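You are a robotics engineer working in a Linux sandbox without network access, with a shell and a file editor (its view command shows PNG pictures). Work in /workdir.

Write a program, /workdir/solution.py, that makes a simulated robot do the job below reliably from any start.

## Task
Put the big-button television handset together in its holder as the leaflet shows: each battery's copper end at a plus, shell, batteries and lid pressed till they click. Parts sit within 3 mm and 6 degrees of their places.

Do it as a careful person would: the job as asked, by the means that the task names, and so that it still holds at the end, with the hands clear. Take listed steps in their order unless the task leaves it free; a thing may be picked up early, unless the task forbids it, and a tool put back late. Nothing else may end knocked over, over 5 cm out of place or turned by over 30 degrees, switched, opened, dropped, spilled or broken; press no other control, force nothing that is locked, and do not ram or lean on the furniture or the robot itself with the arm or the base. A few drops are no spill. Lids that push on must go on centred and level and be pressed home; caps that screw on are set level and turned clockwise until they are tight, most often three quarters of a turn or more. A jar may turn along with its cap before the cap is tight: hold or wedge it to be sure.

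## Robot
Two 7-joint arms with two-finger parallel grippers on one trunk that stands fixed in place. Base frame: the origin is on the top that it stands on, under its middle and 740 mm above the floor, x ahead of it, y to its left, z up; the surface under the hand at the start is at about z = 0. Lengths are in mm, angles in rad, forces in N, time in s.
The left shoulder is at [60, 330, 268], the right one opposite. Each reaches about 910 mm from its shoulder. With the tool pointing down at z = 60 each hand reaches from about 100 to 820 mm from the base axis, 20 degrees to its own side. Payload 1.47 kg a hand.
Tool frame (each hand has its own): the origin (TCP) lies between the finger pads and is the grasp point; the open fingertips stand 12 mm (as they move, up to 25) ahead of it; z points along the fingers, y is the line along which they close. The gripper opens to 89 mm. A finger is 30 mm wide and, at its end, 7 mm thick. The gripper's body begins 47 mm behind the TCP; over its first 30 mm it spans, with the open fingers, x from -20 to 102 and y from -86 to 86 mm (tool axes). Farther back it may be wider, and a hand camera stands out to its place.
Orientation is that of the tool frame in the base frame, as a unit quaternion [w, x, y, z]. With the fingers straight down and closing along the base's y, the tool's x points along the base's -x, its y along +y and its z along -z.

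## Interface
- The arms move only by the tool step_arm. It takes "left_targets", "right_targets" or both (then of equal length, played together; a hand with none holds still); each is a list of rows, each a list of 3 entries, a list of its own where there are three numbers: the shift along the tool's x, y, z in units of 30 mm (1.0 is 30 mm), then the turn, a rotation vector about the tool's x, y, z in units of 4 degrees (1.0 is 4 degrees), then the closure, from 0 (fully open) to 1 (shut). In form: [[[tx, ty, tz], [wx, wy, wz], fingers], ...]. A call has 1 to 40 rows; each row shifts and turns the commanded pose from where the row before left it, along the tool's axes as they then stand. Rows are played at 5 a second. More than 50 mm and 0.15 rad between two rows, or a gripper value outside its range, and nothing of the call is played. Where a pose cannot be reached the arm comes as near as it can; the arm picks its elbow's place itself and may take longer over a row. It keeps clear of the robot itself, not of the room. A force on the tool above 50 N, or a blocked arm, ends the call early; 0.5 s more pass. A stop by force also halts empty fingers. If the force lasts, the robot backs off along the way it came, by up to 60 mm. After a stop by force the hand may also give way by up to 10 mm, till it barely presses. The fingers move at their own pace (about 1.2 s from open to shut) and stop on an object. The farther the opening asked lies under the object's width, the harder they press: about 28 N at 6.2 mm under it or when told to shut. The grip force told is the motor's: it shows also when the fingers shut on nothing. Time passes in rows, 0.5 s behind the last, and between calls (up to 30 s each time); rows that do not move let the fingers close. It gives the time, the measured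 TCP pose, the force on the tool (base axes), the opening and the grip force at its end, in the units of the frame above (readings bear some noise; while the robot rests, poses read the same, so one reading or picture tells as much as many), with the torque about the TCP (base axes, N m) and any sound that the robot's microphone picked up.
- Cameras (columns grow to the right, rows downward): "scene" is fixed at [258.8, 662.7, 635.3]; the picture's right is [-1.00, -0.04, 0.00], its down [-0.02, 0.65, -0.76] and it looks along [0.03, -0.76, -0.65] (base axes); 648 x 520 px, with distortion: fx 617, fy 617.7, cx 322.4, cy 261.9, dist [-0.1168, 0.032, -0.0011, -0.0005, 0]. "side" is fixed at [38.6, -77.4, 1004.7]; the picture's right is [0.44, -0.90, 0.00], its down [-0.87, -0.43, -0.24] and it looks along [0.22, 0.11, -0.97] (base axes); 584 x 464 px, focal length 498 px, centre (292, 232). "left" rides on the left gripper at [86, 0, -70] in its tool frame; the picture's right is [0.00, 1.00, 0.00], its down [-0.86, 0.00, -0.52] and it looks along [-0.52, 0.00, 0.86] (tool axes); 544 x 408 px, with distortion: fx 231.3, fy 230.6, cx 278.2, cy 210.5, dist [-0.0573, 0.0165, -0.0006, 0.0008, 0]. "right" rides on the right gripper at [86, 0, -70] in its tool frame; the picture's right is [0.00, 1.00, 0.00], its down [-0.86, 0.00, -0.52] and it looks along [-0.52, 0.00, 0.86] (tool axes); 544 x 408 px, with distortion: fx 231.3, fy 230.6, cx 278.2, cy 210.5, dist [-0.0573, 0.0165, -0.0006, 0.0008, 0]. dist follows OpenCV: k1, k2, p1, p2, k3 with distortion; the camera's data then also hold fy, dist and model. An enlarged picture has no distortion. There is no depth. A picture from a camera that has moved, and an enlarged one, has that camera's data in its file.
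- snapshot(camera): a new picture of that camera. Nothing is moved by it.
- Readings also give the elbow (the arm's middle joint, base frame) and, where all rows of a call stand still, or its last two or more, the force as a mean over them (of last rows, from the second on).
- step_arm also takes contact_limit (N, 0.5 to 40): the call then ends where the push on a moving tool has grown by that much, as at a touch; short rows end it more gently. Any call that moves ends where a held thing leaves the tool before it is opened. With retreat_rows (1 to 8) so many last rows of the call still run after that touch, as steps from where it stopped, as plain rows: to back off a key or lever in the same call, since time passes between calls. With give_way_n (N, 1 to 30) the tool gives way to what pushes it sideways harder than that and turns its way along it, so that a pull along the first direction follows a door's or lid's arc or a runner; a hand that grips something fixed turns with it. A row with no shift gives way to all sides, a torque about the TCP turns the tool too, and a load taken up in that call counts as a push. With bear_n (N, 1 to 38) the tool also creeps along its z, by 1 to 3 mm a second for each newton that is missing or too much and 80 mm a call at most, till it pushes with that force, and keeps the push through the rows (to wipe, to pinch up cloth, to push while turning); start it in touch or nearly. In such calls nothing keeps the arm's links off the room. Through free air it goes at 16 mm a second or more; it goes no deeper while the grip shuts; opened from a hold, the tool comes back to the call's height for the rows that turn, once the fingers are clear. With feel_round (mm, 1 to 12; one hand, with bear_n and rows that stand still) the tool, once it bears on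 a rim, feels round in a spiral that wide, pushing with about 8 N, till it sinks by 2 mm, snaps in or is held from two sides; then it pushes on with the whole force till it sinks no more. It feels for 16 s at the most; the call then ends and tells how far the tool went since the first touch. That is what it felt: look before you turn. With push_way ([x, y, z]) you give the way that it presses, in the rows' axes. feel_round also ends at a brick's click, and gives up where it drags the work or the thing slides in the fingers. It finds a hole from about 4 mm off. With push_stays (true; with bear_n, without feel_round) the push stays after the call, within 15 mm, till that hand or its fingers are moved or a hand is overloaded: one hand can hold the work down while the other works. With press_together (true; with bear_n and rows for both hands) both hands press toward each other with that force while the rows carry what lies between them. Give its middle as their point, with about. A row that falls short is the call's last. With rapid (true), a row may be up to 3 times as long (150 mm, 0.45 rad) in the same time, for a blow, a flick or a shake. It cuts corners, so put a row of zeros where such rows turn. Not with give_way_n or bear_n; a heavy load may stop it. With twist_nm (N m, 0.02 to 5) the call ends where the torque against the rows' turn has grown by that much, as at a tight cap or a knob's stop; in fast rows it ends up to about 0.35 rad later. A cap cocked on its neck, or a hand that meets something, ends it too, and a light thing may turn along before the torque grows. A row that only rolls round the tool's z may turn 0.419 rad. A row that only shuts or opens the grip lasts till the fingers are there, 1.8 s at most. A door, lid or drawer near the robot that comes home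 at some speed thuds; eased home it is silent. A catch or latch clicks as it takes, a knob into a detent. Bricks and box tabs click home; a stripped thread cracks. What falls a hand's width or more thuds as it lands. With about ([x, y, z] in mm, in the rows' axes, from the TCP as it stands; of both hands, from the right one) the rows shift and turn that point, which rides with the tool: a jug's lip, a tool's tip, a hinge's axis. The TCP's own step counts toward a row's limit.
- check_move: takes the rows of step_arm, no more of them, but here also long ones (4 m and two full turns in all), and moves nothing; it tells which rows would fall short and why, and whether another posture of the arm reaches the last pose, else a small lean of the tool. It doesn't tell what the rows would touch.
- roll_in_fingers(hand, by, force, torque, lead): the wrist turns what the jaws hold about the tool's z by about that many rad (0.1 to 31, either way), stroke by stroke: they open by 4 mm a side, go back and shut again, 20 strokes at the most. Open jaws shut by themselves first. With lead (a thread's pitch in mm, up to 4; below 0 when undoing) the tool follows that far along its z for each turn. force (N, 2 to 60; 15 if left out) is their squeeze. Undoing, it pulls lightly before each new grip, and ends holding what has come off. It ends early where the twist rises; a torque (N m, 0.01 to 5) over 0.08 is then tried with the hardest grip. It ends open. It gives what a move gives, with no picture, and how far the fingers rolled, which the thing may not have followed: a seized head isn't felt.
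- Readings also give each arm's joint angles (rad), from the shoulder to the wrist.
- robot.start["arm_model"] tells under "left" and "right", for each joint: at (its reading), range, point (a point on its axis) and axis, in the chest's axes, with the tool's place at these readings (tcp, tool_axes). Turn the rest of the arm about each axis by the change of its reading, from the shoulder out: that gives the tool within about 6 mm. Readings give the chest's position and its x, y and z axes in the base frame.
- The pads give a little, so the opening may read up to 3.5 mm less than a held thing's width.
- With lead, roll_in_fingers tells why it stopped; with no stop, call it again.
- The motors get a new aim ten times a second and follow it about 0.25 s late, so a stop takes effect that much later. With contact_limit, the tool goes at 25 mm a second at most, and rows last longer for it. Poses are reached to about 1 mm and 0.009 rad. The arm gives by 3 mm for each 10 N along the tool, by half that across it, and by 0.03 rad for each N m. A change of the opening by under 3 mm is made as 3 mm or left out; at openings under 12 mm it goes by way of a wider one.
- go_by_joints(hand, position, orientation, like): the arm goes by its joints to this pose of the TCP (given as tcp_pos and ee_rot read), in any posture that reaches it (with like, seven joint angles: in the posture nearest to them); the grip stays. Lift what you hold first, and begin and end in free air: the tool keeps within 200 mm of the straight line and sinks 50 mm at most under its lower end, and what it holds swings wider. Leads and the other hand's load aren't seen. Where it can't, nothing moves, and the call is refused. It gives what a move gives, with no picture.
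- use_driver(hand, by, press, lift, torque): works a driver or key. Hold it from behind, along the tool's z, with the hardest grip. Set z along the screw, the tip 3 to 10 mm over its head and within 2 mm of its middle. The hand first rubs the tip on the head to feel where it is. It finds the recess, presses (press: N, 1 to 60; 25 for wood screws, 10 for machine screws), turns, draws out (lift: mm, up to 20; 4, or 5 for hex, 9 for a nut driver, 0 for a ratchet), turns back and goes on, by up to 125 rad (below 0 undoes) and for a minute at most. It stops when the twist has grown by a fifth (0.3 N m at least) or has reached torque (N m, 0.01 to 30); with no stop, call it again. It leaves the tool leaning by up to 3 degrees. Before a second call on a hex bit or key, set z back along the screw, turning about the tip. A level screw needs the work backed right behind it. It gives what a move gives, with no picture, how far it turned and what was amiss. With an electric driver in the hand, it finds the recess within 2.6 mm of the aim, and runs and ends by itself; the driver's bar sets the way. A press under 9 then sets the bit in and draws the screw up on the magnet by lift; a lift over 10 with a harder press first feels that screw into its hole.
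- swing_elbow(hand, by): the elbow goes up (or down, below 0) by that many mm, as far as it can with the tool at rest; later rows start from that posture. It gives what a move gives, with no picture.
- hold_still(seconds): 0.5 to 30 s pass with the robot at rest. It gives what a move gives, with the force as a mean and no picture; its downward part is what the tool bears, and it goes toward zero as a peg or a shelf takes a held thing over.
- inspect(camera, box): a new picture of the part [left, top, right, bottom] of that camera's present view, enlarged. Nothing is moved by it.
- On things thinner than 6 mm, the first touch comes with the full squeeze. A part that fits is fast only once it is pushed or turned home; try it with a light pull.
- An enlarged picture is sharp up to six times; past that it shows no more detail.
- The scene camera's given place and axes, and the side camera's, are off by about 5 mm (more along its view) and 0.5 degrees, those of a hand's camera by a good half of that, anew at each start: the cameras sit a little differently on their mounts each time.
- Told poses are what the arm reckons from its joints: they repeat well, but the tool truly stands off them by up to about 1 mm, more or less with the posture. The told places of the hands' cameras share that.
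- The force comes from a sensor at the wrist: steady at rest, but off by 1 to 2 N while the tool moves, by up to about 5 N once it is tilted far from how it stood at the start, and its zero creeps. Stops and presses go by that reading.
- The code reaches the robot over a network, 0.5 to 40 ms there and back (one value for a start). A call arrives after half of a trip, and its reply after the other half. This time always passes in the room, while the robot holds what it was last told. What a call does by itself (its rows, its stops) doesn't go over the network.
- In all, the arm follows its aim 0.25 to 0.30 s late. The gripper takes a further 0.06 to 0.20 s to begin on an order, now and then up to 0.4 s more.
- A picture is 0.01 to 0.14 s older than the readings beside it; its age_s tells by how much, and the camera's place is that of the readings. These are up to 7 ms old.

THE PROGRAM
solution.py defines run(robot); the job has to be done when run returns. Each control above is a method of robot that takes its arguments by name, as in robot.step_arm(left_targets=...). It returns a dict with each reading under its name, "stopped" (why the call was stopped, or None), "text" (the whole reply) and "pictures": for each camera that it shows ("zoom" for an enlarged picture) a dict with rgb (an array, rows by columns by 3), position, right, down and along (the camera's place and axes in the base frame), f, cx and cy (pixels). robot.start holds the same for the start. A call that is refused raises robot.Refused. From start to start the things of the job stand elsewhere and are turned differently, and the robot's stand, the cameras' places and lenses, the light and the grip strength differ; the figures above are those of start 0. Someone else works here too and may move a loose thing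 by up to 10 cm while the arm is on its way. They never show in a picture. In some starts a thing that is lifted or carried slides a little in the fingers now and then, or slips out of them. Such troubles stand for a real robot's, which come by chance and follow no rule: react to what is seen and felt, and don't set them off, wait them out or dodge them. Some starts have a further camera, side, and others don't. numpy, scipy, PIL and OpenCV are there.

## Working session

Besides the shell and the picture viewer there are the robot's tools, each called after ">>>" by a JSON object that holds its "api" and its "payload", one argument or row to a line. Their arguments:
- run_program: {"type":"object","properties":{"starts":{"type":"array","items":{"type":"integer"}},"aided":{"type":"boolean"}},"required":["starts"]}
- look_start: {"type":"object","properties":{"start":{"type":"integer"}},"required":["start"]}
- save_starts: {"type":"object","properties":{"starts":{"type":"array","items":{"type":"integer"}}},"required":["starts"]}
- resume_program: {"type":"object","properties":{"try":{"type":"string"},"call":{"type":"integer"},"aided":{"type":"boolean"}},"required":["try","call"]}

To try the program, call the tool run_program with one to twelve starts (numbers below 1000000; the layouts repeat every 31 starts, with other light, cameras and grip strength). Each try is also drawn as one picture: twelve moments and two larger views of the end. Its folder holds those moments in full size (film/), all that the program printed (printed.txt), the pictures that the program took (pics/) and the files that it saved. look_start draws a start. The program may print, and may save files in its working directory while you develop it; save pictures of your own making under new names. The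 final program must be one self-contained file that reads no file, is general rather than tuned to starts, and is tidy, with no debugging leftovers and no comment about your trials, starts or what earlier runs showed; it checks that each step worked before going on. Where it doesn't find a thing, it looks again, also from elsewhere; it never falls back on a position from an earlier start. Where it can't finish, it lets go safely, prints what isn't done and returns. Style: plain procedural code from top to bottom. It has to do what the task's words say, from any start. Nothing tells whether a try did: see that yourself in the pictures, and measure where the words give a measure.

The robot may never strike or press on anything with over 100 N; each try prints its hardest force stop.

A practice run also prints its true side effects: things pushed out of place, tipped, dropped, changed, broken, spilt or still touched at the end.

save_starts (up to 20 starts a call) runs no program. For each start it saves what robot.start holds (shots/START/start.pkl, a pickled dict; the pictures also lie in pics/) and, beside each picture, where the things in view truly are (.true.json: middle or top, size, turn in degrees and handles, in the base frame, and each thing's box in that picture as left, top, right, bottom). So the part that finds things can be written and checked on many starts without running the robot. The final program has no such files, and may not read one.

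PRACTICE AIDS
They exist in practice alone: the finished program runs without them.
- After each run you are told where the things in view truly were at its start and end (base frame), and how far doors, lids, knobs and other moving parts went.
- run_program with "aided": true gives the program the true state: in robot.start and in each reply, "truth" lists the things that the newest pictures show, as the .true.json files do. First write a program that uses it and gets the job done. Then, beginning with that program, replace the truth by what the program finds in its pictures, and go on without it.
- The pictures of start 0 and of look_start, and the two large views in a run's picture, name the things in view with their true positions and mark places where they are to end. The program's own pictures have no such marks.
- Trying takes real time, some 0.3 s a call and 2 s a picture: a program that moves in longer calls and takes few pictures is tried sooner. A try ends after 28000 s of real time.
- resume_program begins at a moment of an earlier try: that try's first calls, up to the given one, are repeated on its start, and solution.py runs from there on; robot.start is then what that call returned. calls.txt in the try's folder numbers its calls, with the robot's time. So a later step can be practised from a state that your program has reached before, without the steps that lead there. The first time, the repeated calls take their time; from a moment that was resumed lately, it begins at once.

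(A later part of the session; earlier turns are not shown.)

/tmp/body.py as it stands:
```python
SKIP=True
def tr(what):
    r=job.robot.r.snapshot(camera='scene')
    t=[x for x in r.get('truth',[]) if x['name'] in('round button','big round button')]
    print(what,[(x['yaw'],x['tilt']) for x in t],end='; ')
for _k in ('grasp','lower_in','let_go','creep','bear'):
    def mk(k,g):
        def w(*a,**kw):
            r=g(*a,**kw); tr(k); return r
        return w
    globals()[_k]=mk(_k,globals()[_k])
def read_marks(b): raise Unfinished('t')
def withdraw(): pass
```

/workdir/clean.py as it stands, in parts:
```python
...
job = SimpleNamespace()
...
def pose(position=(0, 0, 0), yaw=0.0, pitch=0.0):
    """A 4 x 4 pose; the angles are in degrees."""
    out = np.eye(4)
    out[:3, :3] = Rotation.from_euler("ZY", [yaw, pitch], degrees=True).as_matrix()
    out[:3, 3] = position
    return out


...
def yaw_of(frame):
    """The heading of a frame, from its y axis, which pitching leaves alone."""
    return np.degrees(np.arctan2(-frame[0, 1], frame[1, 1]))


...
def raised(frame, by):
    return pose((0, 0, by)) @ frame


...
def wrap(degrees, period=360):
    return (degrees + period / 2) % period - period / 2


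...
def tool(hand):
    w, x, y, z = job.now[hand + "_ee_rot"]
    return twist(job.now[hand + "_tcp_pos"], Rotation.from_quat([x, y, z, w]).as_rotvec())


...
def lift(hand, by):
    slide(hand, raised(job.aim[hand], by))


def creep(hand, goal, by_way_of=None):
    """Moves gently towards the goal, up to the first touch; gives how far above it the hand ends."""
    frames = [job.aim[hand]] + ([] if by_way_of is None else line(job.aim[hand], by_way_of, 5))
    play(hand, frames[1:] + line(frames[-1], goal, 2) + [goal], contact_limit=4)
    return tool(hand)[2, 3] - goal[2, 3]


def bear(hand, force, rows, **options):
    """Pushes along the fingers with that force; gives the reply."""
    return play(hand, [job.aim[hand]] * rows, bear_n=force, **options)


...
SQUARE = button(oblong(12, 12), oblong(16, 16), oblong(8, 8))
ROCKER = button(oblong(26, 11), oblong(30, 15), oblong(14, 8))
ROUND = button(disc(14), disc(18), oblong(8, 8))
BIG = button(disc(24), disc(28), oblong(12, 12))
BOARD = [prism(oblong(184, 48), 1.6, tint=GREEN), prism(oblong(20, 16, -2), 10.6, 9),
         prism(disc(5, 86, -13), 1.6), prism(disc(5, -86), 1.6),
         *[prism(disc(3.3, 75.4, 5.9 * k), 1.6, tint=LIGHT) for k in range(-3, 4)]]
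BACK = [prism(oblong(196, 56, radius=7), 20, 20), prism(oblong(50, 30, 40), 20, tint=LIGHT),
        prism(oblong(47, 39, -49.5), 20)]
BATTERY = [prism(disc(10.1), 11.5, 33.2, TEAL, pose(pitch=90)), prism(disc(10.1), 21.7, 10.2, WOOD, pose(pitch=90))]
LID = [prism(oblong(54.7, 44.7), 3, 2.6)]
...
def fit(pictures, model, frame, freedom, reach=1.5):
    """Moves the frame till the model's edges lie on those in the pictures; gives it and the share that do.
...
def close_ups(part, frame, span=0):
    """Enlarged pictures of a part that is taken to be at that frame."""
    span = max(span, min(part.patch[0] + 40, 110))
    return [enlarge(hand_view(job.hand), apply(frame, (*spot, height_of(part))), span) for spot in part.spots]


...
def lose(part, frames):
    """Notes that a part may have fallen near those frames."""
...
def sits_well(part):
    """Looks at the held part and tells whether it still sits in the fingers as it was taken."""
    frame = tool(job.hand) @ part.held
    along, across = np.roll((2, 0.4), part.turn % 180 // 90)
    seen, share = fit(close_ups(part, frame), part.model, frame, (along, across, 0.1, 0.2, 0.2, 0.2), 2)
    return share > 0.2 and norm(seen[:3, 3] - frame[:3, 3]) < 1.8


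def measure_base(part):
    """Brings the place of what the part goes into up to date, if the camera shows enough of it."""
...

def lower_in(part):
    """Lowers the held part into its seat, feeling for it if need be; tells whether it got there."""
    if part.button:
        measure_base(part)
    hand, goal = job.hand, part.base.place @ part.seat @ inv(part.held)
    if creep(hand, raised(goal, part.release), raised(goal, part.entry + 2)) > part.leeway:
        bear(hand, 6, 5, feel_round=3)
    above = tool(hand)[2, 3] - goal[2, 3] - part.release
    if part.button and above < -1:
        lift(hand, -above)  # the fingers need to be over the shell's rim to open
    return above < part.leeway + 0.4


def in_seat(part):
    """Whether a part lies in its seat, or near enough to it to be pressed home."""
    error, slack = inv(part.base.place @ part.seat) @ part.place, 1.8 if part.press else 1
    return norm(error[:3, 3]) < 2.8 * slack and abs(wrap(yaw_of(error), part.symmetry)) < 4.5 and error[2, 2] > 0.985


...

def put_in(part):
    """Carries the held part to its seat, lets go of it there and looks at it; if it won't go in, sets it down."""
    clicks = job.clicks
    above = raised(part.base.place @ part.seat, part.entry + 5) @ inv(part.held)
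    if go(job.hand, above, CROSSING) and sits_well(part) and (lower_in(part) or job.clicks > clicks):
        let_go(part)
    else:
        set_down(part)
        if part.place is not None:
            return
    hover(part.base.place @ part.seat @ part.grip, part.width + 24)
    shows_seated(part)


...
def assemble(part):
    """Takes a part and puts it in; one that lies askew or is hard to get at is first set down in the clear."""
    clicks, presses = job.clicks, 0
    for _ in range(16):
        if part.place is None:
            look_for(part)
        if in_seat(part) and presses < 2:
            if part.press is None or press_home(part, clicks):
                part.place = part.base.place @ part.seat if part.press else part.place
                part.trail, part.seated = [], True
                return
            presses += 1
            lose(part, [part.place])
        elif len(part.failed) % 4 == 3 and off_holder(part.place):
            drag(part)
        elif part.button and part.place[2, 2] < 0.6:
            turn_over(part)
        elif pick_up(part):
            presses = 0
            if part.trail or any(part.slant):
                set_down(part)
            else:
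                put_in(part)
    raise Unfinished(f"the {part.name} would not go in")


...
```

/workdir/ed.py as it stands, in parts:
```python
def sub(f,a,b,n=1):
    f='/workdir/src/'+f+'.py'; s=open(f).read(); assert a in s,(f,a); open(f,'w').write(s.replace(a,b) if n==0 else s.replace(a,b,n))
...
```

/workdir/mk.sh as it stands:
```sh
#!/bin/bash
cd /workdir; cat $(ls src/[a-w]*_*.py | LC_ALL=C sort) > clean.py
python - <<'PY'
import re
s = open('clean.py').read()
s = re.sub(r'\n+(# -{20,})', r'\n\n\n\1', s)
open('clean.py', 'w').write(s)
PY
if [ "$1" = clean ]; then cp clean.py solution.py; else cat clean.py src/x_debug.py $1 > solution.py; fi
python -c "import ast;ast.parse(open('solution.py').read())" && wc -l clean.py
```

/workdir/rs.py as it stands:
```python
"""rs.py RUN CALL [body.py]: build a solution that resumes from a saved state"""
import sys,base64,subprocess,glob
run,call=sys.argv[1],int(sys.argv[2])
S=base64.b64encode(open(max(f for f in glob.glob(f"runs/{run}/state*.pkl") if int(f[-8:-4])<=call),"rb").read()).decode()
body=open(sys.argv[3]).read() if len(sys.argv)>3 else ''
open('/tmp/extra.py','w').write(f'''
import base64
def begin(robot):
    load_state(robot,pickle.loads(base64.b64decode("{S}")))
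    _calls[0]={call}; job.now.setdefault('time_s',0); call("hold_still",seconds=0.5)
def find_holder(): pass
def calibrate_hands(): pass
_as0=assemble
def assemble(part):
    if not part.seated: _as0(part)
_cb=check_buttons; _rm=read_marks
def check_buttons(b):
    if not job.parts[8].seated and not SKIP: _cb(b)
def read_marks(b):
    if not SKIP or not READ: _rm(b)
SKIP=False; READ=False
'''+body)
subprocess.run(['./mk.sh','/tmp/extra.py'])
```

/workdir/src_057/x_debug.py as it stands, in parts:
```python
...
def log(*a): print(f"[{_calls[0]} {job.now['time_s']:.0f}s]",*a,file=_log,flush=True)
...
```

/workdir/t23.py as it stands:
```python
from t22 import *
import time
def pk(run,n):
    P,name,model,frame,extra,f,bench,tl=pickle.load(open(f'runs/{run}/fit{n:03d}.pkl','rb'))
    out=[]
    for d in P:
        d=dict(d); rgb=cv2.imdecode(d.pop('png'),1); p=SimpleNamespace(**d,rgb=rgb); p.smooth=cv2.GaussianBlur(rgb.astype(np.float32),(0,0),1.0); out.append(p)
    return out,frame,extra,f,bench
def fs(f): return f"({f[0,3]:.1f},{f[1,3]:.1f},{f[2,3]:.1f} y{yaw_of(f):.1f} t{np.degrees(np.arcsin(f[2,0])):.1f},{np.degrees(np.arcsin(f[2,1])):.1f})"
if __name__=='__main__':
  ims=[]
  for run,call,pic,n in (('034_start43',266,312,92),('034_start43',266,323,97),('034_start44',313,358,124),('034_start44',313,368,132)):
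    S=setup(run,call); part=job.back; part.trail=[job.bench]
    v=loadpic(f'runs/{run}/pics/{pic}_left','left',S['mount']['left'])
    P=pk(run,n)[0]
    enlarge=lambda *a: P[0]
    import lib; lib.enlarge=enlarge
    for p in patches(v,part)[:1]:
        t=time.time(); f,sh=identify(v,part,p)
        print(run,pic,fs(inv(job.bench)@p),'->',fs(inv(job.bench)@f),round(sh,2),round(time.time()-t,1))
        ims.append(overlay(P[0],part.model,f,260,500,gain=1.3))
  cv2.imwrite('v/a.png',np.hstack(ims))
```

```bash
cd /workdir; echo "SAVE=True" > /tmp/save.py; ./mk.sh /tmp/save.py; ls runs/*/fit*.pkl | wc -l; for r in 057_start128 034_start61 031_start48 041_start90; do grep -n -A6 "sits_well BACK" runs/$r/log.txt | cut -c1-220; echo; done
```

```text
1310 clean.py
4288
218:[219 253s] fit#95 sits_well BACK 0.35 (-0.06,1.78,41.47 y-0.34 t0.1,0.1) d (0.72,0.26,-0.00 y-0.01 t0.0,-0.0)
219-[220 256s] step l creep/lower_in 10 (0.30,1.58,55.73 y-179.76 t-0.1,-0.1) F [-0.3  0.4  0.6] o 56.1 J0.6,0.3,0.3 {'contact_limit': 4} stopped in row 9 (left hand): the force on the tool changed by as much as was aske
220-[221 262s] step l bear/lower_in 5 (1.89,-0.53,55.83 y179.51 t-0.1,-0.6) F [1.2 0.5 0.3] o 56.1 J0.6,0.3,0.3 {'bear_n': 6, 'feel_round': 3} stopped in row 5 (left hand): it sank and bears again, or is held from two si
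221-[221 262s] !!!! FAILED lower_in back shell
222-[222 263s] step l set_opening/holding/set_ 1 (1.99,-0.53,55.83 y179.51 t-0.1,-0.7) F [1.1 0.5 0.2] o 56.1 J0.6,0.3,0.3   
223-[223 266s] step l go/set_down 11 (-59.64,-151.05,43.63 y138.25 t0.1,0.0) F [-0.1 -0.2 -0.2] o 56.1 J0.6,-0.0,0.5   
224-[224 267s] step l set_opening/holding/set_ 1 (-59.64,-150.95,43.83 y138.25 t-0.0,0.1) F [-0.2 -0.2 -0.4] o 56.1 J0.6,-0.0,0.5   
--
237:[239 284s] fit#99 sits_well BACK 0.89 (-0.73,0.12,40.07 y-0.06 t0.2,-0.0) d (-0.10,0.04,-0.01 y0.10 t0.0,0.0)
238-[240 287s] step l creep/lower_in 10 (0.39,0.48,54.13 y-179.52 t-0.3,-0.2) F [ 0.1 -0.9 -0.7] o 56.1 J0.5,0.3,0.4 {'contact_limit': 4} stopped in row 10 (left hand): the force on the tool changed by as much as was ask
239-[241 304s] step l bear/lower_in 5 (0.50,1.78,52.33 y-179.51 t-0.1,-0.2) F [ 0.9 -0.3  5.5] o 56.1 J0.5,0.3,0.4 {'bear_n': 6, 'feel_round': 3}  {'the left tool went since the first touch': [0.4, 0.7, -0.6]}
240-[242 305s] step l set_opening/let_go/put_i 1 (0.40,1.68,52.23 y-179.51 t-0.2,-0.2) F [ 0.  -0.1  0.2] o 64.3 J0.5,0.3,0.4   
241-[243 307s] step l slide/lift/let_go 4 (-0.71,0.18,79.43 y-179.51 t-0.2,-0.2) F [-0.3 -0.2  0.1] o 64.3 J0.5,0.2,0.4   
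242-[244 308s] step l go/hover 2 (0.40,0.68,87.13 y180.00 t-0.1,-0.2) F [0.  0.1 0.1] o 80.2 J0.5,0.2,0.4   
243-[246 308s] fit#100 shows_seated BACK 0.89 (-0.72,1.43,23.45 y0.39 t-0.2,-0.0) d (-0.44,1.18,0.45 y0.35 t-0.2,-0.0)

275:[290 394s] fit#98 sits_well BACK 0.59 (-0.53,2.16,41.56 y-0.60 t-0.0,-0.0) d (-0.62,0.05,-0.05 y-0.04 t-0.0,-0.0)
276-[291 397s] step l creep/lower_in 10 (-0.20,2.41,55.18 y179.44 t-0.2,0.1) F [ 0.1 -0.3  0.4] o 55.9 J0.7,0.3,0.2 {'contact_limit': 4} stopped in row 10 (left hand): the force on the tool changed by as much as was aske
277-[292 408s] step l bear/lower_in 5 (1.50,0.60,53.18 y179.52 t0.7,-0.1) F [0.1 0.8 1.7] o 55.9 J0.6,0.3,0.2 {'bear_n': 6, 'feel_round': 3} stopped in row 5 (left hand): it sank and bears again, or is held from two side
278-[293 409s] step l set_opening/let_go 1 (1.50,0.60,53.08 y179.52 t0.7,-0.1) F [ 0.  -0.1  0.2] o 64.1 J0.6,0.3,0.2   
279-[294 410s] step l slide/lift 4 (1.40,0.80,83.08 y179.52 t0.7,-0.1) F [ 0.  -0.1 -0.1] o 64.1 J0.6,0.2,0.3   
280-[295 411s] step l go 2 (-0.20,2.31,86.18 y179.52 t0.2,-0.2) F [ 0.  -0.3  0.1] o 79.9 J0.6,0.2,0.3   
281-[297 411s] fit#99 shows_seated BACK 0.89 (0.94,1.11,23.47 y-0.58 t-0.2,0.0) d (1.25,-1.15,0.51 y-0.36 t-0.2,0.0)

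277:[307 382s] fit#100 sits_well BACK 0.61 (0.59,0.55,40.71 y0.54 t-0.0,-0.0) d (0.23,0.04,-0.05 y-0.02 t-0.0,-0.0)
278-[308 385s] step r creep/lower_in 10 (0.86,0.44,52.55 y-179.43 t0.1,-0.0) F [-0.3  0.4  0.2] o 56.0 J-0.3,0.4,0.3 {'contact_limit': 4} stopped in row 10 (right hand): the force on the tool changed by as much as was as
279-[309 386s] step r set_opening/let_go 1 (0.86,0.44,52.55 y-179.43 t0.1,-0.0) F [-0.1  0.4 -0.2] o 64.0 J-0.3,0.4,0.3   
280-[310 388s] step r slide/lift 4 (0.65,0.09,82.15 y-179.43 t0.1,-0.0) F [-0.1  0.4 -0.6] o 64.0 J-0.3,0.3,0.3   
281-[311 389s] step r go 2 (-0.34,0.94,86.75 y-179.43 t0.1,-0.0) F [-0.1  0.5 -0.4] o 80.0 J-0.3,0.3,0.3   
282-[313 389s] fit#101 shows_seated BACK 0.88 (0.55,0.67,23.51 y0.49 t-0.2,0.0) d (0.60,0.14,0.56 y0.13 t-0.2,0.0)
283-[314 391s] step r set_opening/press_home 1 (-0.34,0.94,86.65 y-179.43 t0.1,-0.0) F [-0.1  0.4 -0.5] o 0.0 J-0.3,0.3,0.3   

672:[731 1357s] fit#217 sits_well BACK 0.19 (-0.75,-0.20,40.47 y-0.24 t0.0,0.0) d (-0.06,-0.20,-0.01 y0.07 t0.0,0.0)
673-[731 1357s] !!!! FAILED sits_well back shell
674-[732 1358s] step r set_opening/holding 1 (-0.23,-0.10,68.25 y-0.23 t-0.0,0.0) F [-0.2  0.9  0.4] o 55.9 J0.9,0.1,-0.2   
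675-[733 1363s] step r go 22 (-60.55,-189.89,42.15 y139.97 t-0.1,-0.2) F [-0.3  0.6  0.2] o 55.9 J1.2,0.0,0.1   
676-[734 1364s] step r set_opening/holding 1 (-60.45,-189.79,42.25 y139.87 t-0.1,-0.2) F [-0.2  0.5  0.3] o 55.9 J1.2,0.0,0.1   
677-[735 1365s] step r creep/set_down 11 (-60.55,-189.79,36.05 y139.87 t0.0,-0.1) F [-0.1  0.9  1. ] o 55.9 J1.2,0.1,0.1 {'contact_limit': 4} stopped in row 5 (right hand): the force on the tool changed by as much as was
678-[736 1366s] step r set_opening/let_go 1 (-60.55,-189.79,36.05 y139.87 t0.0,-0.1) F [-0.4  0.7  0.7] o 64.4 J1.2,0.1,0.1   
--
689:[749 1388s] fit#221 sits_well BACK 0.94 (-1.37,0.31,40.74 y-0.19 t0.1,-0.2) d (-0.82,0.20,-0.02 y0.04 t-0.1,-0.0)
690-[750 1390s] step r creep/lower_in 10 (-0.73,-0.11,52.65 y-0.23 t-0.2,-0.2) F [-0.2  0.5  0.8] o 55.9 J0.7,0.1,0.0 {'contact_limit': 4} stopped in row 10 (right hand): the force on the tool changed by as much as was a
691-[751 1392s] step r set_opening/let_go 1 (-0.73,-0.11,52.55 y-0.23 t-0.2,-0.2) F [-0.3  0.6  0.9] o 64.4 J0.7,0.1,0.0   
692-[752 1393s] step r slide/lift 4 (-1.13,-0.01,82.85 y-0.23 t-0.1,-0.1) F [-0.2  1.1  0.8] o 64.4 J0.7,0.1,0.0   
693-[753 1394s] step r go 2 (-0.23,0.40,86.65 y-0.23 t-0.1,-0.1) F [-0.2  0.7  0.5] o 80.3 J0.7,0.1,0.0   
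694-[755 1394s] fit#222 shows_seated BACK 0.98 (-1.39,0.15,23.35 y-0.10 t-0.0,0.1) d (-1.39,0.44,0.38 y0.36 t-0.0,0.1)
695-[756 1396s] step r set_opening/touch 1 (-0.13,-0.50,86.55 y-0.23 t-0.1,-0.1) F [-0.4  0.7  0.6] o 0.0 J0.7,0.1,0.0   
--
759:[831 1523s] fit#236 sits_well BACK 0.94 (-0.27,1.01,41.00 y-0.36 t0.2,0.3) d (0.20,-0.04,-0.02 y-0.04 t0.0,0.0)
760-[832 1525s] step r creep/lower_in 10 (-1.13,1.49,55.95 y0.17 t0.2,0.3) F [0.1 1.2 1.4] o 55.9 J0.7,0.1,0.1 {'contact_limit': 4} stopped in row 9 (right hand): the force on the tool changed by as much as was asked 
761-[833 1543s] step r bear/lower_in 5 (1.58,-1.60,52.75 y0.01 t0.2,0.2) F [3.8 1.1 5.9] o 55.9 J0.6,0.1,0.1 {'bear_n': 6, 'feel_round': 3}  {'the right tool went since the first touch': [-2.3, -1.8, 0.1]}
762-[834 1544s] step r set_opening/let_go 1 (1.67,-1.50,52.65 y0.01 t0.2,0.1) F [0.1 1.3 0.5] o 64.0 J0.6,0.1,0.1   
763-[835 1546s] step r slide/lift 4 (1.98,-4.10,79.25 y0.01 t0.2,0.2) F [0.2 1.5 0.6] o 64.4 J0.6,0.1,0.1   
764-[836 1547s] step r go 2 (-0.93,0.59,86.85 y0.50 t-0.3,0.2) F [0.2 1.3 0.3] o 79.9 J0.6,0.1,0.1   
765-[838 1547s] fit#237 shows_seated BACK 0.97 (1.75,-0.85,23.49 y-0.02 t-0.0,0.1) d (2.31,-1.51,0.52 y0.01 t-0.0,0.1)
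```

>>> {"api": "run_program", "payload": {
  "starts": [135,128,124]
}}

```text
start 135: the program ran to its end; ended at 450 s after 301 calls; force stops 0; side effects: none; picture: runs/061_start135/film.png
truly, at the start (base frame, mm): round button middle [368.0, 218.0, 8.0], turned 91.0 degrees; rocker button middle [240.0, 249.0, 8.0], turned 108.0 degrees; rocker button middle [434.0, 287.0, 8.0], turned 23.0 degrees; big round button middle [267.0, 187.0, 8.0], turned -65.0 degrees; square button middle [439.0, 220.0, 8.0], turned 68.0 degrees; square button middle [333.0, 205.0, 8.0], turned -25.0 degrees; square button middle [207.0, 178.0, 8.0], turned 85.0 degrees; square button middle [351.0, 146.0, 8.0], turned 57.0 degrees; circuit board middle [408.0, 38.0, 17.0], turned -95.0 degrees; handset back shell middle [160.0, 40.0, 10.0], turned -68.0 degrees; copper-ended battery middle [174.0, -127.0, 5.0], turned 167.0 degrees; copper-ended battery middle [290.0, -175.0, 13.0], turned -90.0 degrees; battery lid middle [355.0, -175.0, 18.0], turned -90.0 degrees; handset leaflet middle [572.0, -4.0, 133.0], turned -90.0 degrees; handset front shell middle [305.0, 10.0, 24.0], turned -90.0 degrees; battery rest middle [305.0, -175.0, 9.0], turned -90.0 degrees
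truly, at the end (base frame, mm): round button middle [317.0, -64.0, 19.0], turned 89.0 degrees; rocker button middle [318.0, -31.0, 19.0], turned 90.0 degrees; rocker button middle [293.0, -30.0, 19.0], turned 90.0 degrees; big round button middle [306.0, 8.0, 19.0], turned -91.0 degrees; square button middle [318.0, 39.0, 19.0], turned 90.0 degrees; square button middle [293.0, 40.0, 19.0], turned -90.0 degrees; square button middle [318.0, 68.0, 19.0], turned 90.0 degrees; square button middle [293.0, 67.0, 19.0], turned 1.0 degrees; circuit board middle [306.0, 9.0, 32.0], turned -90.0 degrees; handset back shell middle [306.0, 10.0, 33.0], turned -90.0 degrees; copper-ended battery middle [298.0, 58.0, 37.0], turned -89.0 degrees; copper-ended battery middle [312.0, 59.0, 37.0], turned 91.0 degrees; battery lid middle [305.0, 59.0, 43.0], turned -89.0 degrees; network plug middle [360.0, -473.0, 7.0], turned -90.0 degrees; receiver middle [524.0, -645.0, 45.0], turned -90.0 degrees
The handset is put together.

start 128: the program ran to its end; ended at 611 s after 463 calls; force stops 0; side effects: none; picture: runs/061_start128/film.png
truly, at the start (base frame, mm): round button middle [493.0, 177.0, 8.0], turned 77.0 degrees; rocker button middle [109.0, 140.0, 8.0], turned 158.0 degrees; rocker button middle [421.0, 149.0, 8.0], turned 25.0 degrees; big round button middle [324.0, 117.0, 8.0], turned -79.0 degrees; square button middle [463.0, 251.0, 8.0], turned -61.0 degrees; square button middle [274.0, 179.0, 8.0], turned -23.0 degrees; square button middle [234.0, 176.0, 8.0], turned -28.0 degrees; square button middle [389.0, 88.0, 8.0], turned 91.0 degrees; circuit board middle [461.0, -25.0, 17.0], turned -85.0 degrees; handset back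 shell middle [205.0, 10.0, 10.0], turned -132.0 degrees; copper-ended battery middle [332.0, -276.0, 11.0], turned -94.0 degrees; copper-ended battery middle [440.0, -292.0, 5.0], turned 174.0 degrees; battery lid middle [464.0, -227.0, 18.0], turned -89.0 degrees; handset front shell middle [355.0, -40.0, 24.0], turned -90.0 degrees; handset leaflet middle [628.0, -3.0, 133.0], turned -89.0 degrees; battery rest middle [414.0, -228.0, 9.0], turned -89.0 degrees
truly, at the end (base frame, mm): round button middle [367.0, -113.0, 19.0], turned 90.0 degrees; rocker button middle [368.0, -80.0, 19.0], turned 90.0 degrees; rocker button middle [343.0, -80.0, 19.0], turned 90.0 degrees; big round button middle [356.0, -42.0, 19.0], turned -90.0 degrees; square button middle [368.0, -10.0, 19.0], turned -90.0 degrees; square button middle [343.0, -10.0, 19.0], turned 0.0 degrees; square button middle [368.0, 18.0, 19.0], turned -2.0 degrees; square button middle [343.0, 18.0, 19.0], turned 90.0 degrees; circuit board middle [356.0, -40.0, 32.0], turned -90.0 degrees; handset back shell middle [356.0, -39.0, 33.0], turned -90.0 degrees; copper-ended battery middle [363.0, 10.0, 37.0], turned 90.0 degrees; copper-ended battery middle [349.0, 10.0, 37.0], turned -90.0 degrees; battery lid middle [356.0, 10.0, 44.0], turned -91.0 degrees; network plug middle [410.0, -523.0, 7.0], turned -90.0 degrees; video lead middle [293.0, -405.0, 3.0]
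53 go held thing l; 57 down big; 59 show big; 233 loca back shell; 262 down back shell; 274 sits back shell; 280 down back shell; 323 down first battery; 406 go held thing l; 410 down battery lid; 412 show battery lid; 423 gras battery lid; 442 down battery lid; The handset is put together.

start 124: the program ran to its end; ended at 412 s after 315 calls; force stops 0; side effects: none; picture: runs/061_start124/film.png
truly, at the start (base frame, mm): round button middle [478.0, 65.0, 8.0], turned 172.0 degrees; rocker button middle [356.0, 202.0, 8.0], turned -58.0 degrees; rocker button middle [412.0, 118.0, 8.0], turned 179.0 degrees; big round button middle [332.0, 151.0, 8.0], turned -110.0 degrees; square button middle [454.0, 213.0, 8.0], turned 127.0 degrees; square button middle [253.0, 35.0, 8.0], turned 92.0 degrees; square button middle [239.0, 149.0, 8.0], turned -70.0 degrees; square button middle [251.0, 0.0, 8.0], turned -167.0 degrees; circuit board middle [461.0, -56.0, 17.0], turned -89.0 degrees; handset back shell middle [168.0, -37.0, 10.0], turned -109.0 degrees; copper-ended battery middle [199.0, -187.0, 5.0], turned -44.0 degrees; copper-ended battery middle [237.0, -294.0, 5.0], turned 53.0 degrees; battery lid middle [411.0, -214.0, 18.0], turned -91.0 degrees; handset leaflet middle [614.0, 5.0, 133.0], turned -94.0 degrees; handset front shell middle [355.0, -40.0, 24.0], turned -90.0 degrees; battery rest middle [361.0, -213.0, 9.0], turned -91.0 degrees
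truly, at the end (base frame, mm): round button middle [366.0, -113.0, 19.0], turned -178.0 degrees; rocker button middle [367.0, -80.0, 19.0], turned -90.0 degrees; rocker button middle [342.0, -80.0, 19.0], turned 90.0 degrees; big round button middle [355.0, -42.0, 19.0], turned -91.0 degrees; square button middle [367.0, -10.0, 19.0], turned 90.0 degrees; square button middle [342.0, -10.0, 19.0], turned 90.0 degrees; square button middle [367.0, 18.0, 19.0], turned -90.0 degrees; square button middle [342.0, 18.0, 19.0], turned -180.0 degrees; circuit board middle [355.0, -40.0, 32.0], turned -90.0 degrees; handset back shell middle [355.0, -40.0, 33.0], turned -90.0 degrees; copper-ended battery middle [362.0, 9.0, 37.0], turned 90.0 degrees; copper-ended battery middle [347.0, 9.0, 37.0], turned -90.0 degrees; battery lid middle [354.0, 9.0, 43.0], turned -90.0 degrees; network plug middle [410.0, -523.0, 7.0], turned -90.0 degrees; video lead middle [294.0, -405.0, 3.0]
252 down first battery; The handset is put together.
```

```bash
cd /workdir; cat > t36.py <<'E'
from t23 import *
import re
from concurrent.futures import ProcessPoolExecutor
M=dict(ROUND=ROUND,ROCKER=ROCKER,BIG=BIG,SQUARE=SQUARE,BOARD=BOARD,BACK=BACK,BATTERY=BATTERY,LID=LID)
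def one(a):
    run,n,name=a
    P,frame,(freedom,reach),f,bench=pk(run,n); out=[]
    for slide in (0,2,3,5,8,11):
        fr=raised(frame,slide)
        fits=[fit(P,M[name],raised(fr,-s),freedom,2) for s in (0,3,6,9,12)]
        out.append((slide,round(fits[0][1],2),round(float(norm(fits[0][0][:3,3]-fr[:3,3])),1),round(max(x[1] for x in fits[1:]),2)))
    return name,run,n,out
J=[]
for f in sorted(glob.glob('runs/0[3-6]*/log.txt')):
    for m in re.finditer(r'fit#(\d+) sits_well (\w+) ',open(f).read()):
        if glob.glob(f[:-7]+f'fit{int(m[1]):03d}.pkl'): J.append((f[5:-8],int(m[1]),m[2]))
with ProcessPoolExecutor(8) as ex: R=list(ex.map(one,J))
for name,run,n,out in sorted(R):
    print(name,run,n,' | '.join(f'{s}: {a:.2f} {d} {b:.2f}' for s,a,d,b in out))
E
./mk.sh; python t36.py
```

```text
1310 clean.py
BACK 061_start124 103 0: 0.89 0.1 0.44 | 2: 0.44 0.9 0.72 | 3: 0.39 0.9 0.89 | 5: 0.13 0.7 0.72 | 8: 0.19 1.2 0.72 | 11: 0.16 0.1 0.72
BACK 061_start128 123 0: 0.14 0.0 0.99 | 2: 0.20 0.4 0.68 | 3: 0.00 0.2 0.99 | 5: 0.00 1.4 0.68 | 8: 0.00 1.2 0.47 | 11: 0.13 0.5 0.30
BACK 061_start128 127 0: 0.72 0.2 0.51 | 2: 0.32 0.8 0.92 | 3: 0.31 1.2 0.72 | 5: 0.00 0.2 0.92 | 8: 0.00 0.7 0.92 | 11: 0.00 0.3 0.92
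BACK 061_start135 95 0: 0.75 1.2 0.35 | 2: 0.34 0.3 0.82 | 3: 0.34 0.1 0.75 | 5: 0.39 0.6 0.82 | 8: 0.25 1.3 0.82 | 11: 0.20 1.1 0.82
BATTERY 061_start124 113 0: 0.41 0.3 0.23 | 2: 0.19 1.4 0.32 | 3: 0.18 2.0 0.41 | 5: 0.00 0.5 0.32 | 8: 0.00 0.1 0.32 | 11: 0.00 0.0 0.32
BATTERY 061_start124 118 0: 0.51 0.6 0.35 | 2: 0.35 1.8 0.53 | 3: 0.22 0.9 0.51 | 5: 0.17 0.7 0.53 | 8: 0.19 0.1 0.53 | 11: 0.00 0.2 0.53
BATTERY 061_start128 137 0: 0.46 0.2 0.41 | 2: 0.40 1.9 0.55 | 3: 0.18 0.8 0.46 | 5: 0.20 0.5 0.55 | 8: 0.00 0.7 0.55 | 11: 0.00 0.2 0.55
BATTERY 061_start128 150 0: 0.46 0.9 0.27 | 2: 0.46 2.3 0.47 | 3: 0.22 0.2 0.46 | 5: 0.18 0.1 0.47 | 8: 0.16 0.2 0.47 | 11: 0.00 0.3 0.47
BATTERY 061_start135 102 0: 0.43 1.1 0.20 | 2: 0.24 0.8 0.44 | 3: 0.18 1.5 0.43 | 5: 0.00 0.5 0.44 | 8: 0.00 0.1 0.44 | 11: 0.00 0.0 0.44
BATTERY 061_start135 107 0: 0.53 0.6 0.16 | 2: 0.51 1.3 0.56 | 3: 0.50 2.3 0.53 | 5: 0.00 0.3 0.56 | 8: 0.00 0.0 0.56 | 11: 0.00 0.0 0.56
BIG 061_start124 37 0: 0.65 0.4 0.34 | 2: 0.38 1.8 0.59 | 3: 0.24 1.1 0.65 | 5: 0.20 0.9 0.59 | 8: 0.22 0.3 0.59 | 11: 0.24 0.4 0.59
BIG 061_start128 40 0: 0.75 0.2 0.40 | 2: 0.52 1.3 0.69 | 3: 0.35 0.5 0.75 | 5: 0.27 0.4 0.69 | 8: 0.24 0.8 0.69 | 11: 0.20 0.6 0.69
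BIG 061_start135 34 0: 0.80 0.5 0.41 | 2: 0.67 1.2 0.63 | 3: 0.37 1.3 0.80 | 5: 0.30 0.5 0.67 | 8: 0.26 0.7 0.67 | 11: 0.26 0.8 0.67
BOARD 061_start124 98 0: 0.82 0.1 0.26 | 2: 0.63 2.6 0.66 | 3: 0.24 0.1 0.82 | 5: 0.28 0.2 0.66 | 8: 0.28 0.1 0.66 | 11: 0.34 0.3 0.66
BOARD 061_start128 104 0: 0.85 0.3 0.19 | 2: 0.65 1.2 0.73 | 3: 0.23 2.6 0.85 | 5: 0.06 0.2 0.73 | 8: 0.12 0.3 0.73 | 11: 0.07 0.1 0.73
BOARD 061_start135 90 0: 0.25 0.6 0.69 | 2: 0.22 1.0 0.74 | 3: 0.20 1.6 0.69 | 5: 0.15 0.3 0.74 | 8: 0.15 1.1 0.74 | 11: 0.10 0.7 0.74
LID 061_start124 123 0: 0.75 0.9 0.49 | 2: 0.45 0.5 0.56 | 3: 0.47 0.0 0.75 | 5: 0.34 1.5 0.56 | 8: 0.00 0.5 0.56 | 11: 0.00 0.6 0.56
LID 061_start128 163 0: 0.65 0.2 0.50 | 2: 0.35 0.2 0.51 | 3: 0.30 0.9 0.65 | 5: 0.28 0.5 0.51 | 8: 0.19 0.6 0.51 | 11: 0.22 0.3 0.51
LID 061_start135 112 0: 0.80 0.9 0.35 | 2: 0.47 0.8 0.63 | 3: 0.60 0.3 0.80 | 5: 0.48 1.3 0.63 | 8: 0.28 1.7 0.63 | 11: 0.00 1.3 0.63
ROCKER 061_start124 42 0: 0.61 0.2 0.37 | 2: 0.52 1.5 0.49 | 3: 0.51 2.1 0.61 | 5: 0.19 0.9 0.52 | 8: 0.38 0.8 0.52 | 11: 0.38 0.4 0.52
ROCKER 061_start124 58 0: 0.56 0.4 0.31 | 2: 0.41 0.4 0.50 | 3: 0.35 0.9 0.56 | 5: 0.33 0.7 0.50 | 8: 0.24 0.5 0.50 | 11: 0.20 0.5 0.50
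ROCKER 061_start128 45 0: 0.69 0.1 0.39 | 2: 0.60 1.7 0.65 | 3: 0.52 2.0 0.69 | 5: 0.40 0.7 0.65 | 8: 0.40 0.6 0.65 | 11: 0.42 1.1 0.65
ROCKER 061_start128 50 0: 0.68 0.2 0.38 | 2: 0.55 1.4 0.64 | 3: 0.42 0.6 0.68 | 5: 0.39 0.6 0.64 | 8: 0.33 0.9 0.64 | 11: 0.32 0.9 0.64
ROCKER 061_start135 39 0: 0.70 0.6 0.44 | 2: 0.63 1.3 0.66 | 3: 0.53 2.1 0.70 | 5: 0.27 0.3 0.66 | 8: 0.33 0.4 0.66 | 11: 0.19 0.1 0.66
ROCKER 061_start135 44 0: 0.72 0.8 0.45 | 2: 0.65 0.8 0.67 | 3: 0.62 1.5 0.72 | 5: 0.40 0.3 0.67 | 8: 0.33 0.4 0.67 | 11: 0.29 0.3 0.67
ROUND 061_start124 63 0: 0.60 0.9 0.43 | 2: 0.69 0.9 0.46 | 3: 0.62 1.7 0.60 | 5: 0.31 0.5 0.69 | 8: 0.25 0.7 0.69 | 11: 0.33 0.3 0.69
ROUND 061_start128 69 0: 0.69 0.7 0.49 | 2: 0.51 0.7 0.66 | 3: 0.53 1.6 0.69 | 5: 0.33 0.1 0.66 | 8: 0.43 0.5 0.66 | 11: 0.38 0.4 0.66
ROUND 061_start135 55 0: 0.63 0.6 0.49 | 2: 0.52 1.1 0.71 | 3: 0.45 0.7 0.63 | 5: 0.33 0.8 0.71 | 8: 0.36 0.9 0.71 | 11: 0.36 0.9 0.71
SQUARE 061_start124 68 0: 0.65 1.1 0.57 | 2: 0.63 0.8 0.61 | 3: 0.63 1.7 0.65 | 5: 0.34 0.7 0.63 | 8: 0.24 0.9 0.63 | 11: 0.42 1.0 0.63
SQUARE 061_start124 73 0: 0.35 0.8 0.40 | 2: 0.37 1.0 0.37 | 3: 0.36 1.5 0.40 | 5: 0.27 0.5 0.37 | 8: 0.27 0.6 0.37 | 11: 0.26 1.3 0.37
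SQUARE 061_start124 78 0: 0.74 0.7 0.54 | 2: 0.75 1.5 0.63 | 3: 0.53 2.2 0.74 | 5: 0.29 1.5 0.75 | 8: 0.35 0.4 0.75 | 11: 0.15 0.4 0.75
SQUARE 061_start124 83 0: 0.50 0.8 0.38 | 2: 0.45 1.2 0.47 | 3: 0.40 2.1 0.50 | 5: 0.26 0.8 0.47 | 8: 0.39 0.5 0.47 | 11: 0.31 0.5 0.47
SQUARE 061_start128 74 0: 0.83 0.6 0.39 | 2: 0.53 0.8 0.82 | 3: 0.53 1.7 0.83 | 5: 0.22 0.3 0.82 | 8: 0.42 1.0 0.82 | 11: 0.41 0.6 0.82
SQUARE 061_start128 79 0: 0.69 0.7 0.49 | 2: 0.55 1.2 0.63 | 3: 0.50 2.2 0.69 | 5: 0.28 1.2 0.63 | 8: 0.33 0.6 0.63 | 11: 0.25 0.6 0.63
SQUARE 061_start128 84 0: 0.85 0.4 0.56 | 2: 0.81 1.5 0.81 | 3: 0.63 2.1 0.85 | 5: 0.38 0.1 0.81 | 8: 0.38 0.3 0.81 | 11: 0.34 0.5 0.81
SQUARE 061_start128 89 0: 0.77 0.9 0.44 | 2: 0.79 1.0 0.69 | 3: 0.73 1.8 0.77 | 5: 0.40 0.5 0.79 | 8: 0.33 0.7 0.79 | 11: 0.28 1.7 0.79
SQUARE 061_start135 60 0: 0.84 0.1 0.53 | 2: 0.63 1.5 0.84 | 3: 0.61 2.2 0.84 | 5: 0.36 0.2 0.84 | 8: 0.47 0.2 0.84 | 11: 0.42 1.8 0.84
SQUARE 061_start135 65 0: 0.55 0.4 0.47 | 2: 0.50 2.0 0.57 | 3: 0.38 1.0 0.55 | 5: 0.43 0.7 0.57 | 8: 0.37 0.4 0.57 | 11: 0.39 1.0 0.57
SQUARE 061_start135 70 0: 0.75 0.2 0.49 | 2: 0.61 1.7 0.78 | 3: 0.47 0.8 0.75 | 5: 0.35 0.1 0.78 | 8: 0.48 0.2 0.78 | 11: 0.34 0.9 0.78
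SQUARE 061_start135 75 0: 0.64 0.6 0.64 | 2: 0.54 2.2 0.63 | 3: 0.35 0.6 0.64 | 5: 0.44 0.8 0.63 | 8: 0.38 0.7 0.63 | 11: 0.35 0.6 0.63
```

```bash
cd /workdir; python - <<'E'
from ed import *
sub('g_work','''    along, across = np.roll((2, 0.4), part.turn % 180 // 90)
    seen, share = fit(close_ups(part, frame), part.model, frame, (along, across, 0.1, 0.2, 0.2, 0.2), 2)
    return share > 0.2 and norm(seen[:3, 3] - frame[:3, 3]) < 1.8
''','''    pictures, freedom = close_ups(part, frame), (*np.roll((2, 0.4), part.turn % 180 // 90), 0.1, 0.2, 0.2, 0.2)
    seen, share = fit(pictures, part.model, frame, freedom, 2)
    slid = max(fit(pictures, part.model, raised(frame, -by), freedom, 2)[1] for by in (3, 6, 9, 12))
    return share > max(slid - 0.17, 0.2) and norm(seen[:3, 3] - frame[:3, 3]) < 1.8
''')
old=open('src/g_work.py').read()
a=old.index('def lower_in(part):'); b=old.index('def put_in(part):')
new='''def in_seat(part, frame):
    """Whether a part at that frame lies in its seat, or near enough to it to be pressed home."""
    error, slack = inv(part.base.place @ part.seat) @ frame, 1.8 if part.press else 1
    return norm(error[:3, 3]) < 2.8 * slack and abs(wrap(yaw_of(error), part.symmetry)) < 4.5 and error[2, 2] > 0.985


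def seen_seated(part):
    """The frame at which the camera, from where it is, shows a part in its seat, or None."""
    seat = part.base.place @ part.seat
    frame, share = fit(close_ups(part, seat), part.model, seat, (2, 2, 0.3, 0.3, 0.3, 3), 2.5)
    return frame if share >= (0.4 if part.press else 0.6) and in_seat(part, frame) else None


def shows_seated(part):
    """Tells whether a part that has been let go shows in its seat; if not, it counts as lost."""
    part.place = seen_seated(part)
    if part.place is None:
        lose(part, [*part.trail, part.base.place @ part.seat])
    return part.place is not None


def lower_in(part):
    """Lowers the held part into its seat, feeling for it if need be; tells whether it got there."""
    if part.button:
        measure_base(part)
    hand, goal = job.hand, part.base.place @ part.seat @ inv(part.held)
    if creep(hand, raised(goal, part.release), raised(goal, part.entry + 2)) > part.leeway:
        bear(hand, 6, 5, feel_round=3)
    above = tool(hand)[2, 3] - goal[2, 3] - part.release
    if part.button and above < -1:
        lift(hand, -above)  # the fingers need to be over the shell's rim to open
    if above < part.leeway + 0.4:
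        return True
    # A long part that has slid down in the fingers is in all the same, and would take the shell along if drawn out.
    return part.patch[0] > 100 and seen_seated(part) is not None


'''
open('src/g_work.py','w').write(old[:a]+new+old[b:])
sub('h_main','if in_seat(part) and presses < 2:','if in_seat(part, part.place) and presses < 2:')
E
grep -n "in_seat(" src/*.py drop*.py; ./mk.sh; awk 'length>120' clean.py; cat drop_b.py
```

```text
src/g_work.py:219:def in_seat(part, frame):
src/g_work.py:229:    return frame if share >= (0.4 if part.press else 0.6) and in_seat(part, frame) else None
src/h_main.py:24:        if in_seat(part, part.place) and presses < 2:
1320 clean.py

import random
_drop={}; _play=play; _assemble=assemble
def play(hand,frames,**o):
    if _drop and job.closure[hand]==1 and frames is getattr(job,'way',None) and sys._getframe(3).f_code.co_name=='put_in':
        part,d=_drop.pop('it')
        dense=[frames[0]]
        for f in frames[1:]: dense+=line(dense[-1],f,4)
        i=next(k for k,f in enumerate(dense) if norm((f-dense[-1])[:2,3])<=d and f[2,3]>=min(CROSSING,dense[-1][2,3])-1)
        a=path(hand,[f for f in (raised(job.aim[hand],CROSSING-job.aim[hand][2,3]),dense[i])]); b=line(dense[i],dense[min(i+10,len(dense)-1)],24)[:2]
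        fr=a+b; rows=rows_through(hand,fr)
        while len(rows)>38: call('step_arm',**{hand+'_targets':rows[:10]}); rows=rows[10:]
        for r in rows[-len(b)-1:]: r[2]=1-(part.width+12)/89
        call('step_arm',**{hand+'_targets':rows}); job.aim[hand]=tool(hand); set_opening(hand,0)
        log('#### DROP',part.name,d,fb(dense[i]@part.held)); print('|',part.name[:3]+part.name.split()[1][:3],_calls[0],end=': ')
        return {'stopped':'dropped'}
    return _play(hand,frames,**o)
def assemble(part):
    rng=random.Random(int(abs(job.bench[0,3]*1e5))+len(part.name)*7+[p.name for p in job.parts].index(part.name))
    if part.name in DROPS: _drop['it']=(part,rng.uniform(*DROPS[part.name]))
    _assemble(part)
DROPS={n:(15,90) for n in('first rocker','second rocker','big button','orange button','green button','yellow button','blue button','circuit board','back shell','first battery','second battery','battery lid')}
DROPS['round button']=(20,120)
QUIET=True
for _k in ('circuit board','back shell','first battery','second battery','battery lid'): DROPS.pop(_k)
```

```bash
cd /workdir; grep -n "==== plan" runs/061_start135/log.txt | cut -c1-100; ls runs/061_start135/state*; cat > /tmp/b1.py <<'E'
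SKIP=True; READ=False
_sw=sits_well; _seen={}
def sits_well(part):
    k=_seen[part.name]=_seen.get(part.name,0)+1
    by={'circuit board':5,'back shell':8}.get(part.name,0)
    if k==1 and by: part.held=pose((0,0,-by))@part.held
    r=_sw(part)
    if k==2 and by: part.held=pose((0,0,-by))@part.held
    return r
E
```

```text
47:[46 44s] ==== plan big button left 270 (0, 0, 0)  (-177.44,-37.72,0.05 y-155.44 t-0.0,-0.0)
63:[61 69s] ==== plan first rocker right 270 (0, 0, 0)  (-239.58,-64.87,0.04 y-162.28 t0.0,-0.0)
82:[79 106s] ==== plan second rocker left 0 (0, 0, 0)  (-276.98,129.45,0.04 y112.62 t0.0,-0.0)
108:[108 134s] ==== plan round button left 0 (0, 0, 0)  (-207.80,63.51,0.04 y-179.16 t-0.0,0.0)
125:[124 160s] ==== plan orange button left 270 (0, 0, 0)  (-208.83,133.52,0.04 y158.46 t-0.0,-0.0)
146:[144 192s] ==== plan green button left 0 (0, 0, 0)  (-195.72,27.77,0.04 y154.97 t-0.0,0.0)
160:[157 209s] ==== plan yellow button left 270 (0, 0, 0)  (-168.55,-98.00,0.04 y175.28 t0.0,-0.0)
176:[172 236s] ==== plan blue button left 0 (0, 0, 0)  (-136.18,45.81,0.04 y146.81 t0.0,0.0)
200:[196 271s] ==== plan circuit board left 90 (0, 0, 0)  (-28.33,103.29,11.97 y-4.49 t0.0,-0.0)
215:[214 288s] ==== plan back shell left 180 (0, 0, 0)  (-30.03,-144.87,0.02 y22.05 t0.0,-0.0)
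242:[243 334s] ==== plan first battery left 180 (0, 0, 0)  (136.70,-130.34,5.28 y-103.37 t-0.0,-0.0)
262:[262 364s] ==== plan second battery left 90 (0, 0, 0)  (183.87,-14.62,13.28 y-0.17 t-0.0,0.0)
282:[281 401s] ==== plan battery lid left 0 (0, 0, 0)  (185.94,51.01,17.85 y179.95 t-0.0,0.0)
runs/061_start135/state0045.pkl
runs/061_start135/state0058.pkl
runs/061_start135/state0076.pkl
runs/061_start135/state0106.pkl
runs/061_start135/state0123.pkl
runs/061_start135/state0143.pkl
runs/061_start135/state0156.pkl
runs/061_start135/state0171.pkl
runs/061_start135/state0195.pkl
runs/061_start135/state0213.pkl
runs/061_start135/state0242.pkl
runs/061_start135/state0261.pkl
runs/061_start135/state0280.pkl
```

```bash
cd /workdir; python rs.py 061_start135 195 /tmp/b1.py
```

```text
1320 clean.py
```

>>> {"api": "resume_program", "payload": {
  "try": "061_start135",
  "call": 195
}}

```text
start 135: the program ran to its end; ended at 680 s after 251 calls; force stops 0; side effects: none; picture: runs/062_start135/film.png
truly, at the start (base frame, mm): round button middle [368.0, 218.0, 8.0], turned 91.0 degrees; rocker button middle [240.0, 249.0, 8.0], turned 108.0 degrees; rocker button middle [434.0, 287.0, 8.0], turned 23.0 degrees; big round button middle [267.0, 187.0, 8.0], turned -65.0 degrees; square button middle [439.0, 220.0, 8.0], turned 68.0 degrees; square button middle [333.0, 205.0, 8.0], turned -25.0 degrees; square button middle [207.0, 178.0, 8.0], turned 85.0 degrees; square button middle [351.0, 146.0, 8.0], turned 57.0 degrees; circuit board middle [408.0, 38.0, 17.0], turned -95.0 degrees; handset back shell middle [160.0, 40.0, 10.0], turned -68.0 degrees; copper-ended battery middle [174.0, -127.0, 5.0], turned 167.0 degrees; copper-ended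 battery middle [290.0, -175.0, 13.0], turned -90.0 degrees; battery lid middle [355.0, -175.0, 18.0], turned -90.0 degrees; handset leaflet middle [572.0, -4.0, 133.0], turned -90.0 degrees; handset front shell middle [305.0, 10.0, 24.0], turned -90.0 degrees; battery rest middle [305.0, -175.0, 9.0], turned -90.0 degrees
truly, at the end (base frame, mm): round button middle [317.0, -64.0, 19.0], turned 90.0 degrees; rocker button middle [318.0, -31.0, 19.0], turned 90.0 degrees; rocker button middle [293.0, -31.0, 19.0], turned 90.0 degrees; big round button middle [305.0, 7.0, 19.0], turned -92.0 degrees; square button middle [318.0, 39.0, 19.0], turned 90.0 degrees; square button middle [293.0, 39.0, 19.0], turned -90.0 degrees; square button middle [318.0, 68.0, 19.0], turned 90.0 degrees; square button middle [293.0, 67.0, 19.0], turned 0.0 degrees; circuit board middle [306.0, 9.0, 32.0], turned -90.0 degrees; handset back shell middle [306.0, 10.0, 33.0], turned -90.0 degrees; copper-ended battery middle [299.0, 59.0, 37.0], turned -90.0 degrees; copper-ended battery middle [313.0, 59.0, 37.0], turned 90.0 degrees; battery lid middle [306.0, 59.0, 43.0], turned -90.0 degrees; network plug middle [360.0, -473.0, 7.0], turned -90.0 degrees; receiver middle [524.0, -645.0, 45.0], turned -90.0 degrees
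208 sits circuit board; 214 down circuit board; 248 sits back shell; 254 down back shell; 264 go held thing l; 268 down back shell; 271 show back shell; 286 gras back shell; 302 gras back shell; 318 gras back shell; 332 drag back shell; 354 down back shell; The handset is put together.
```

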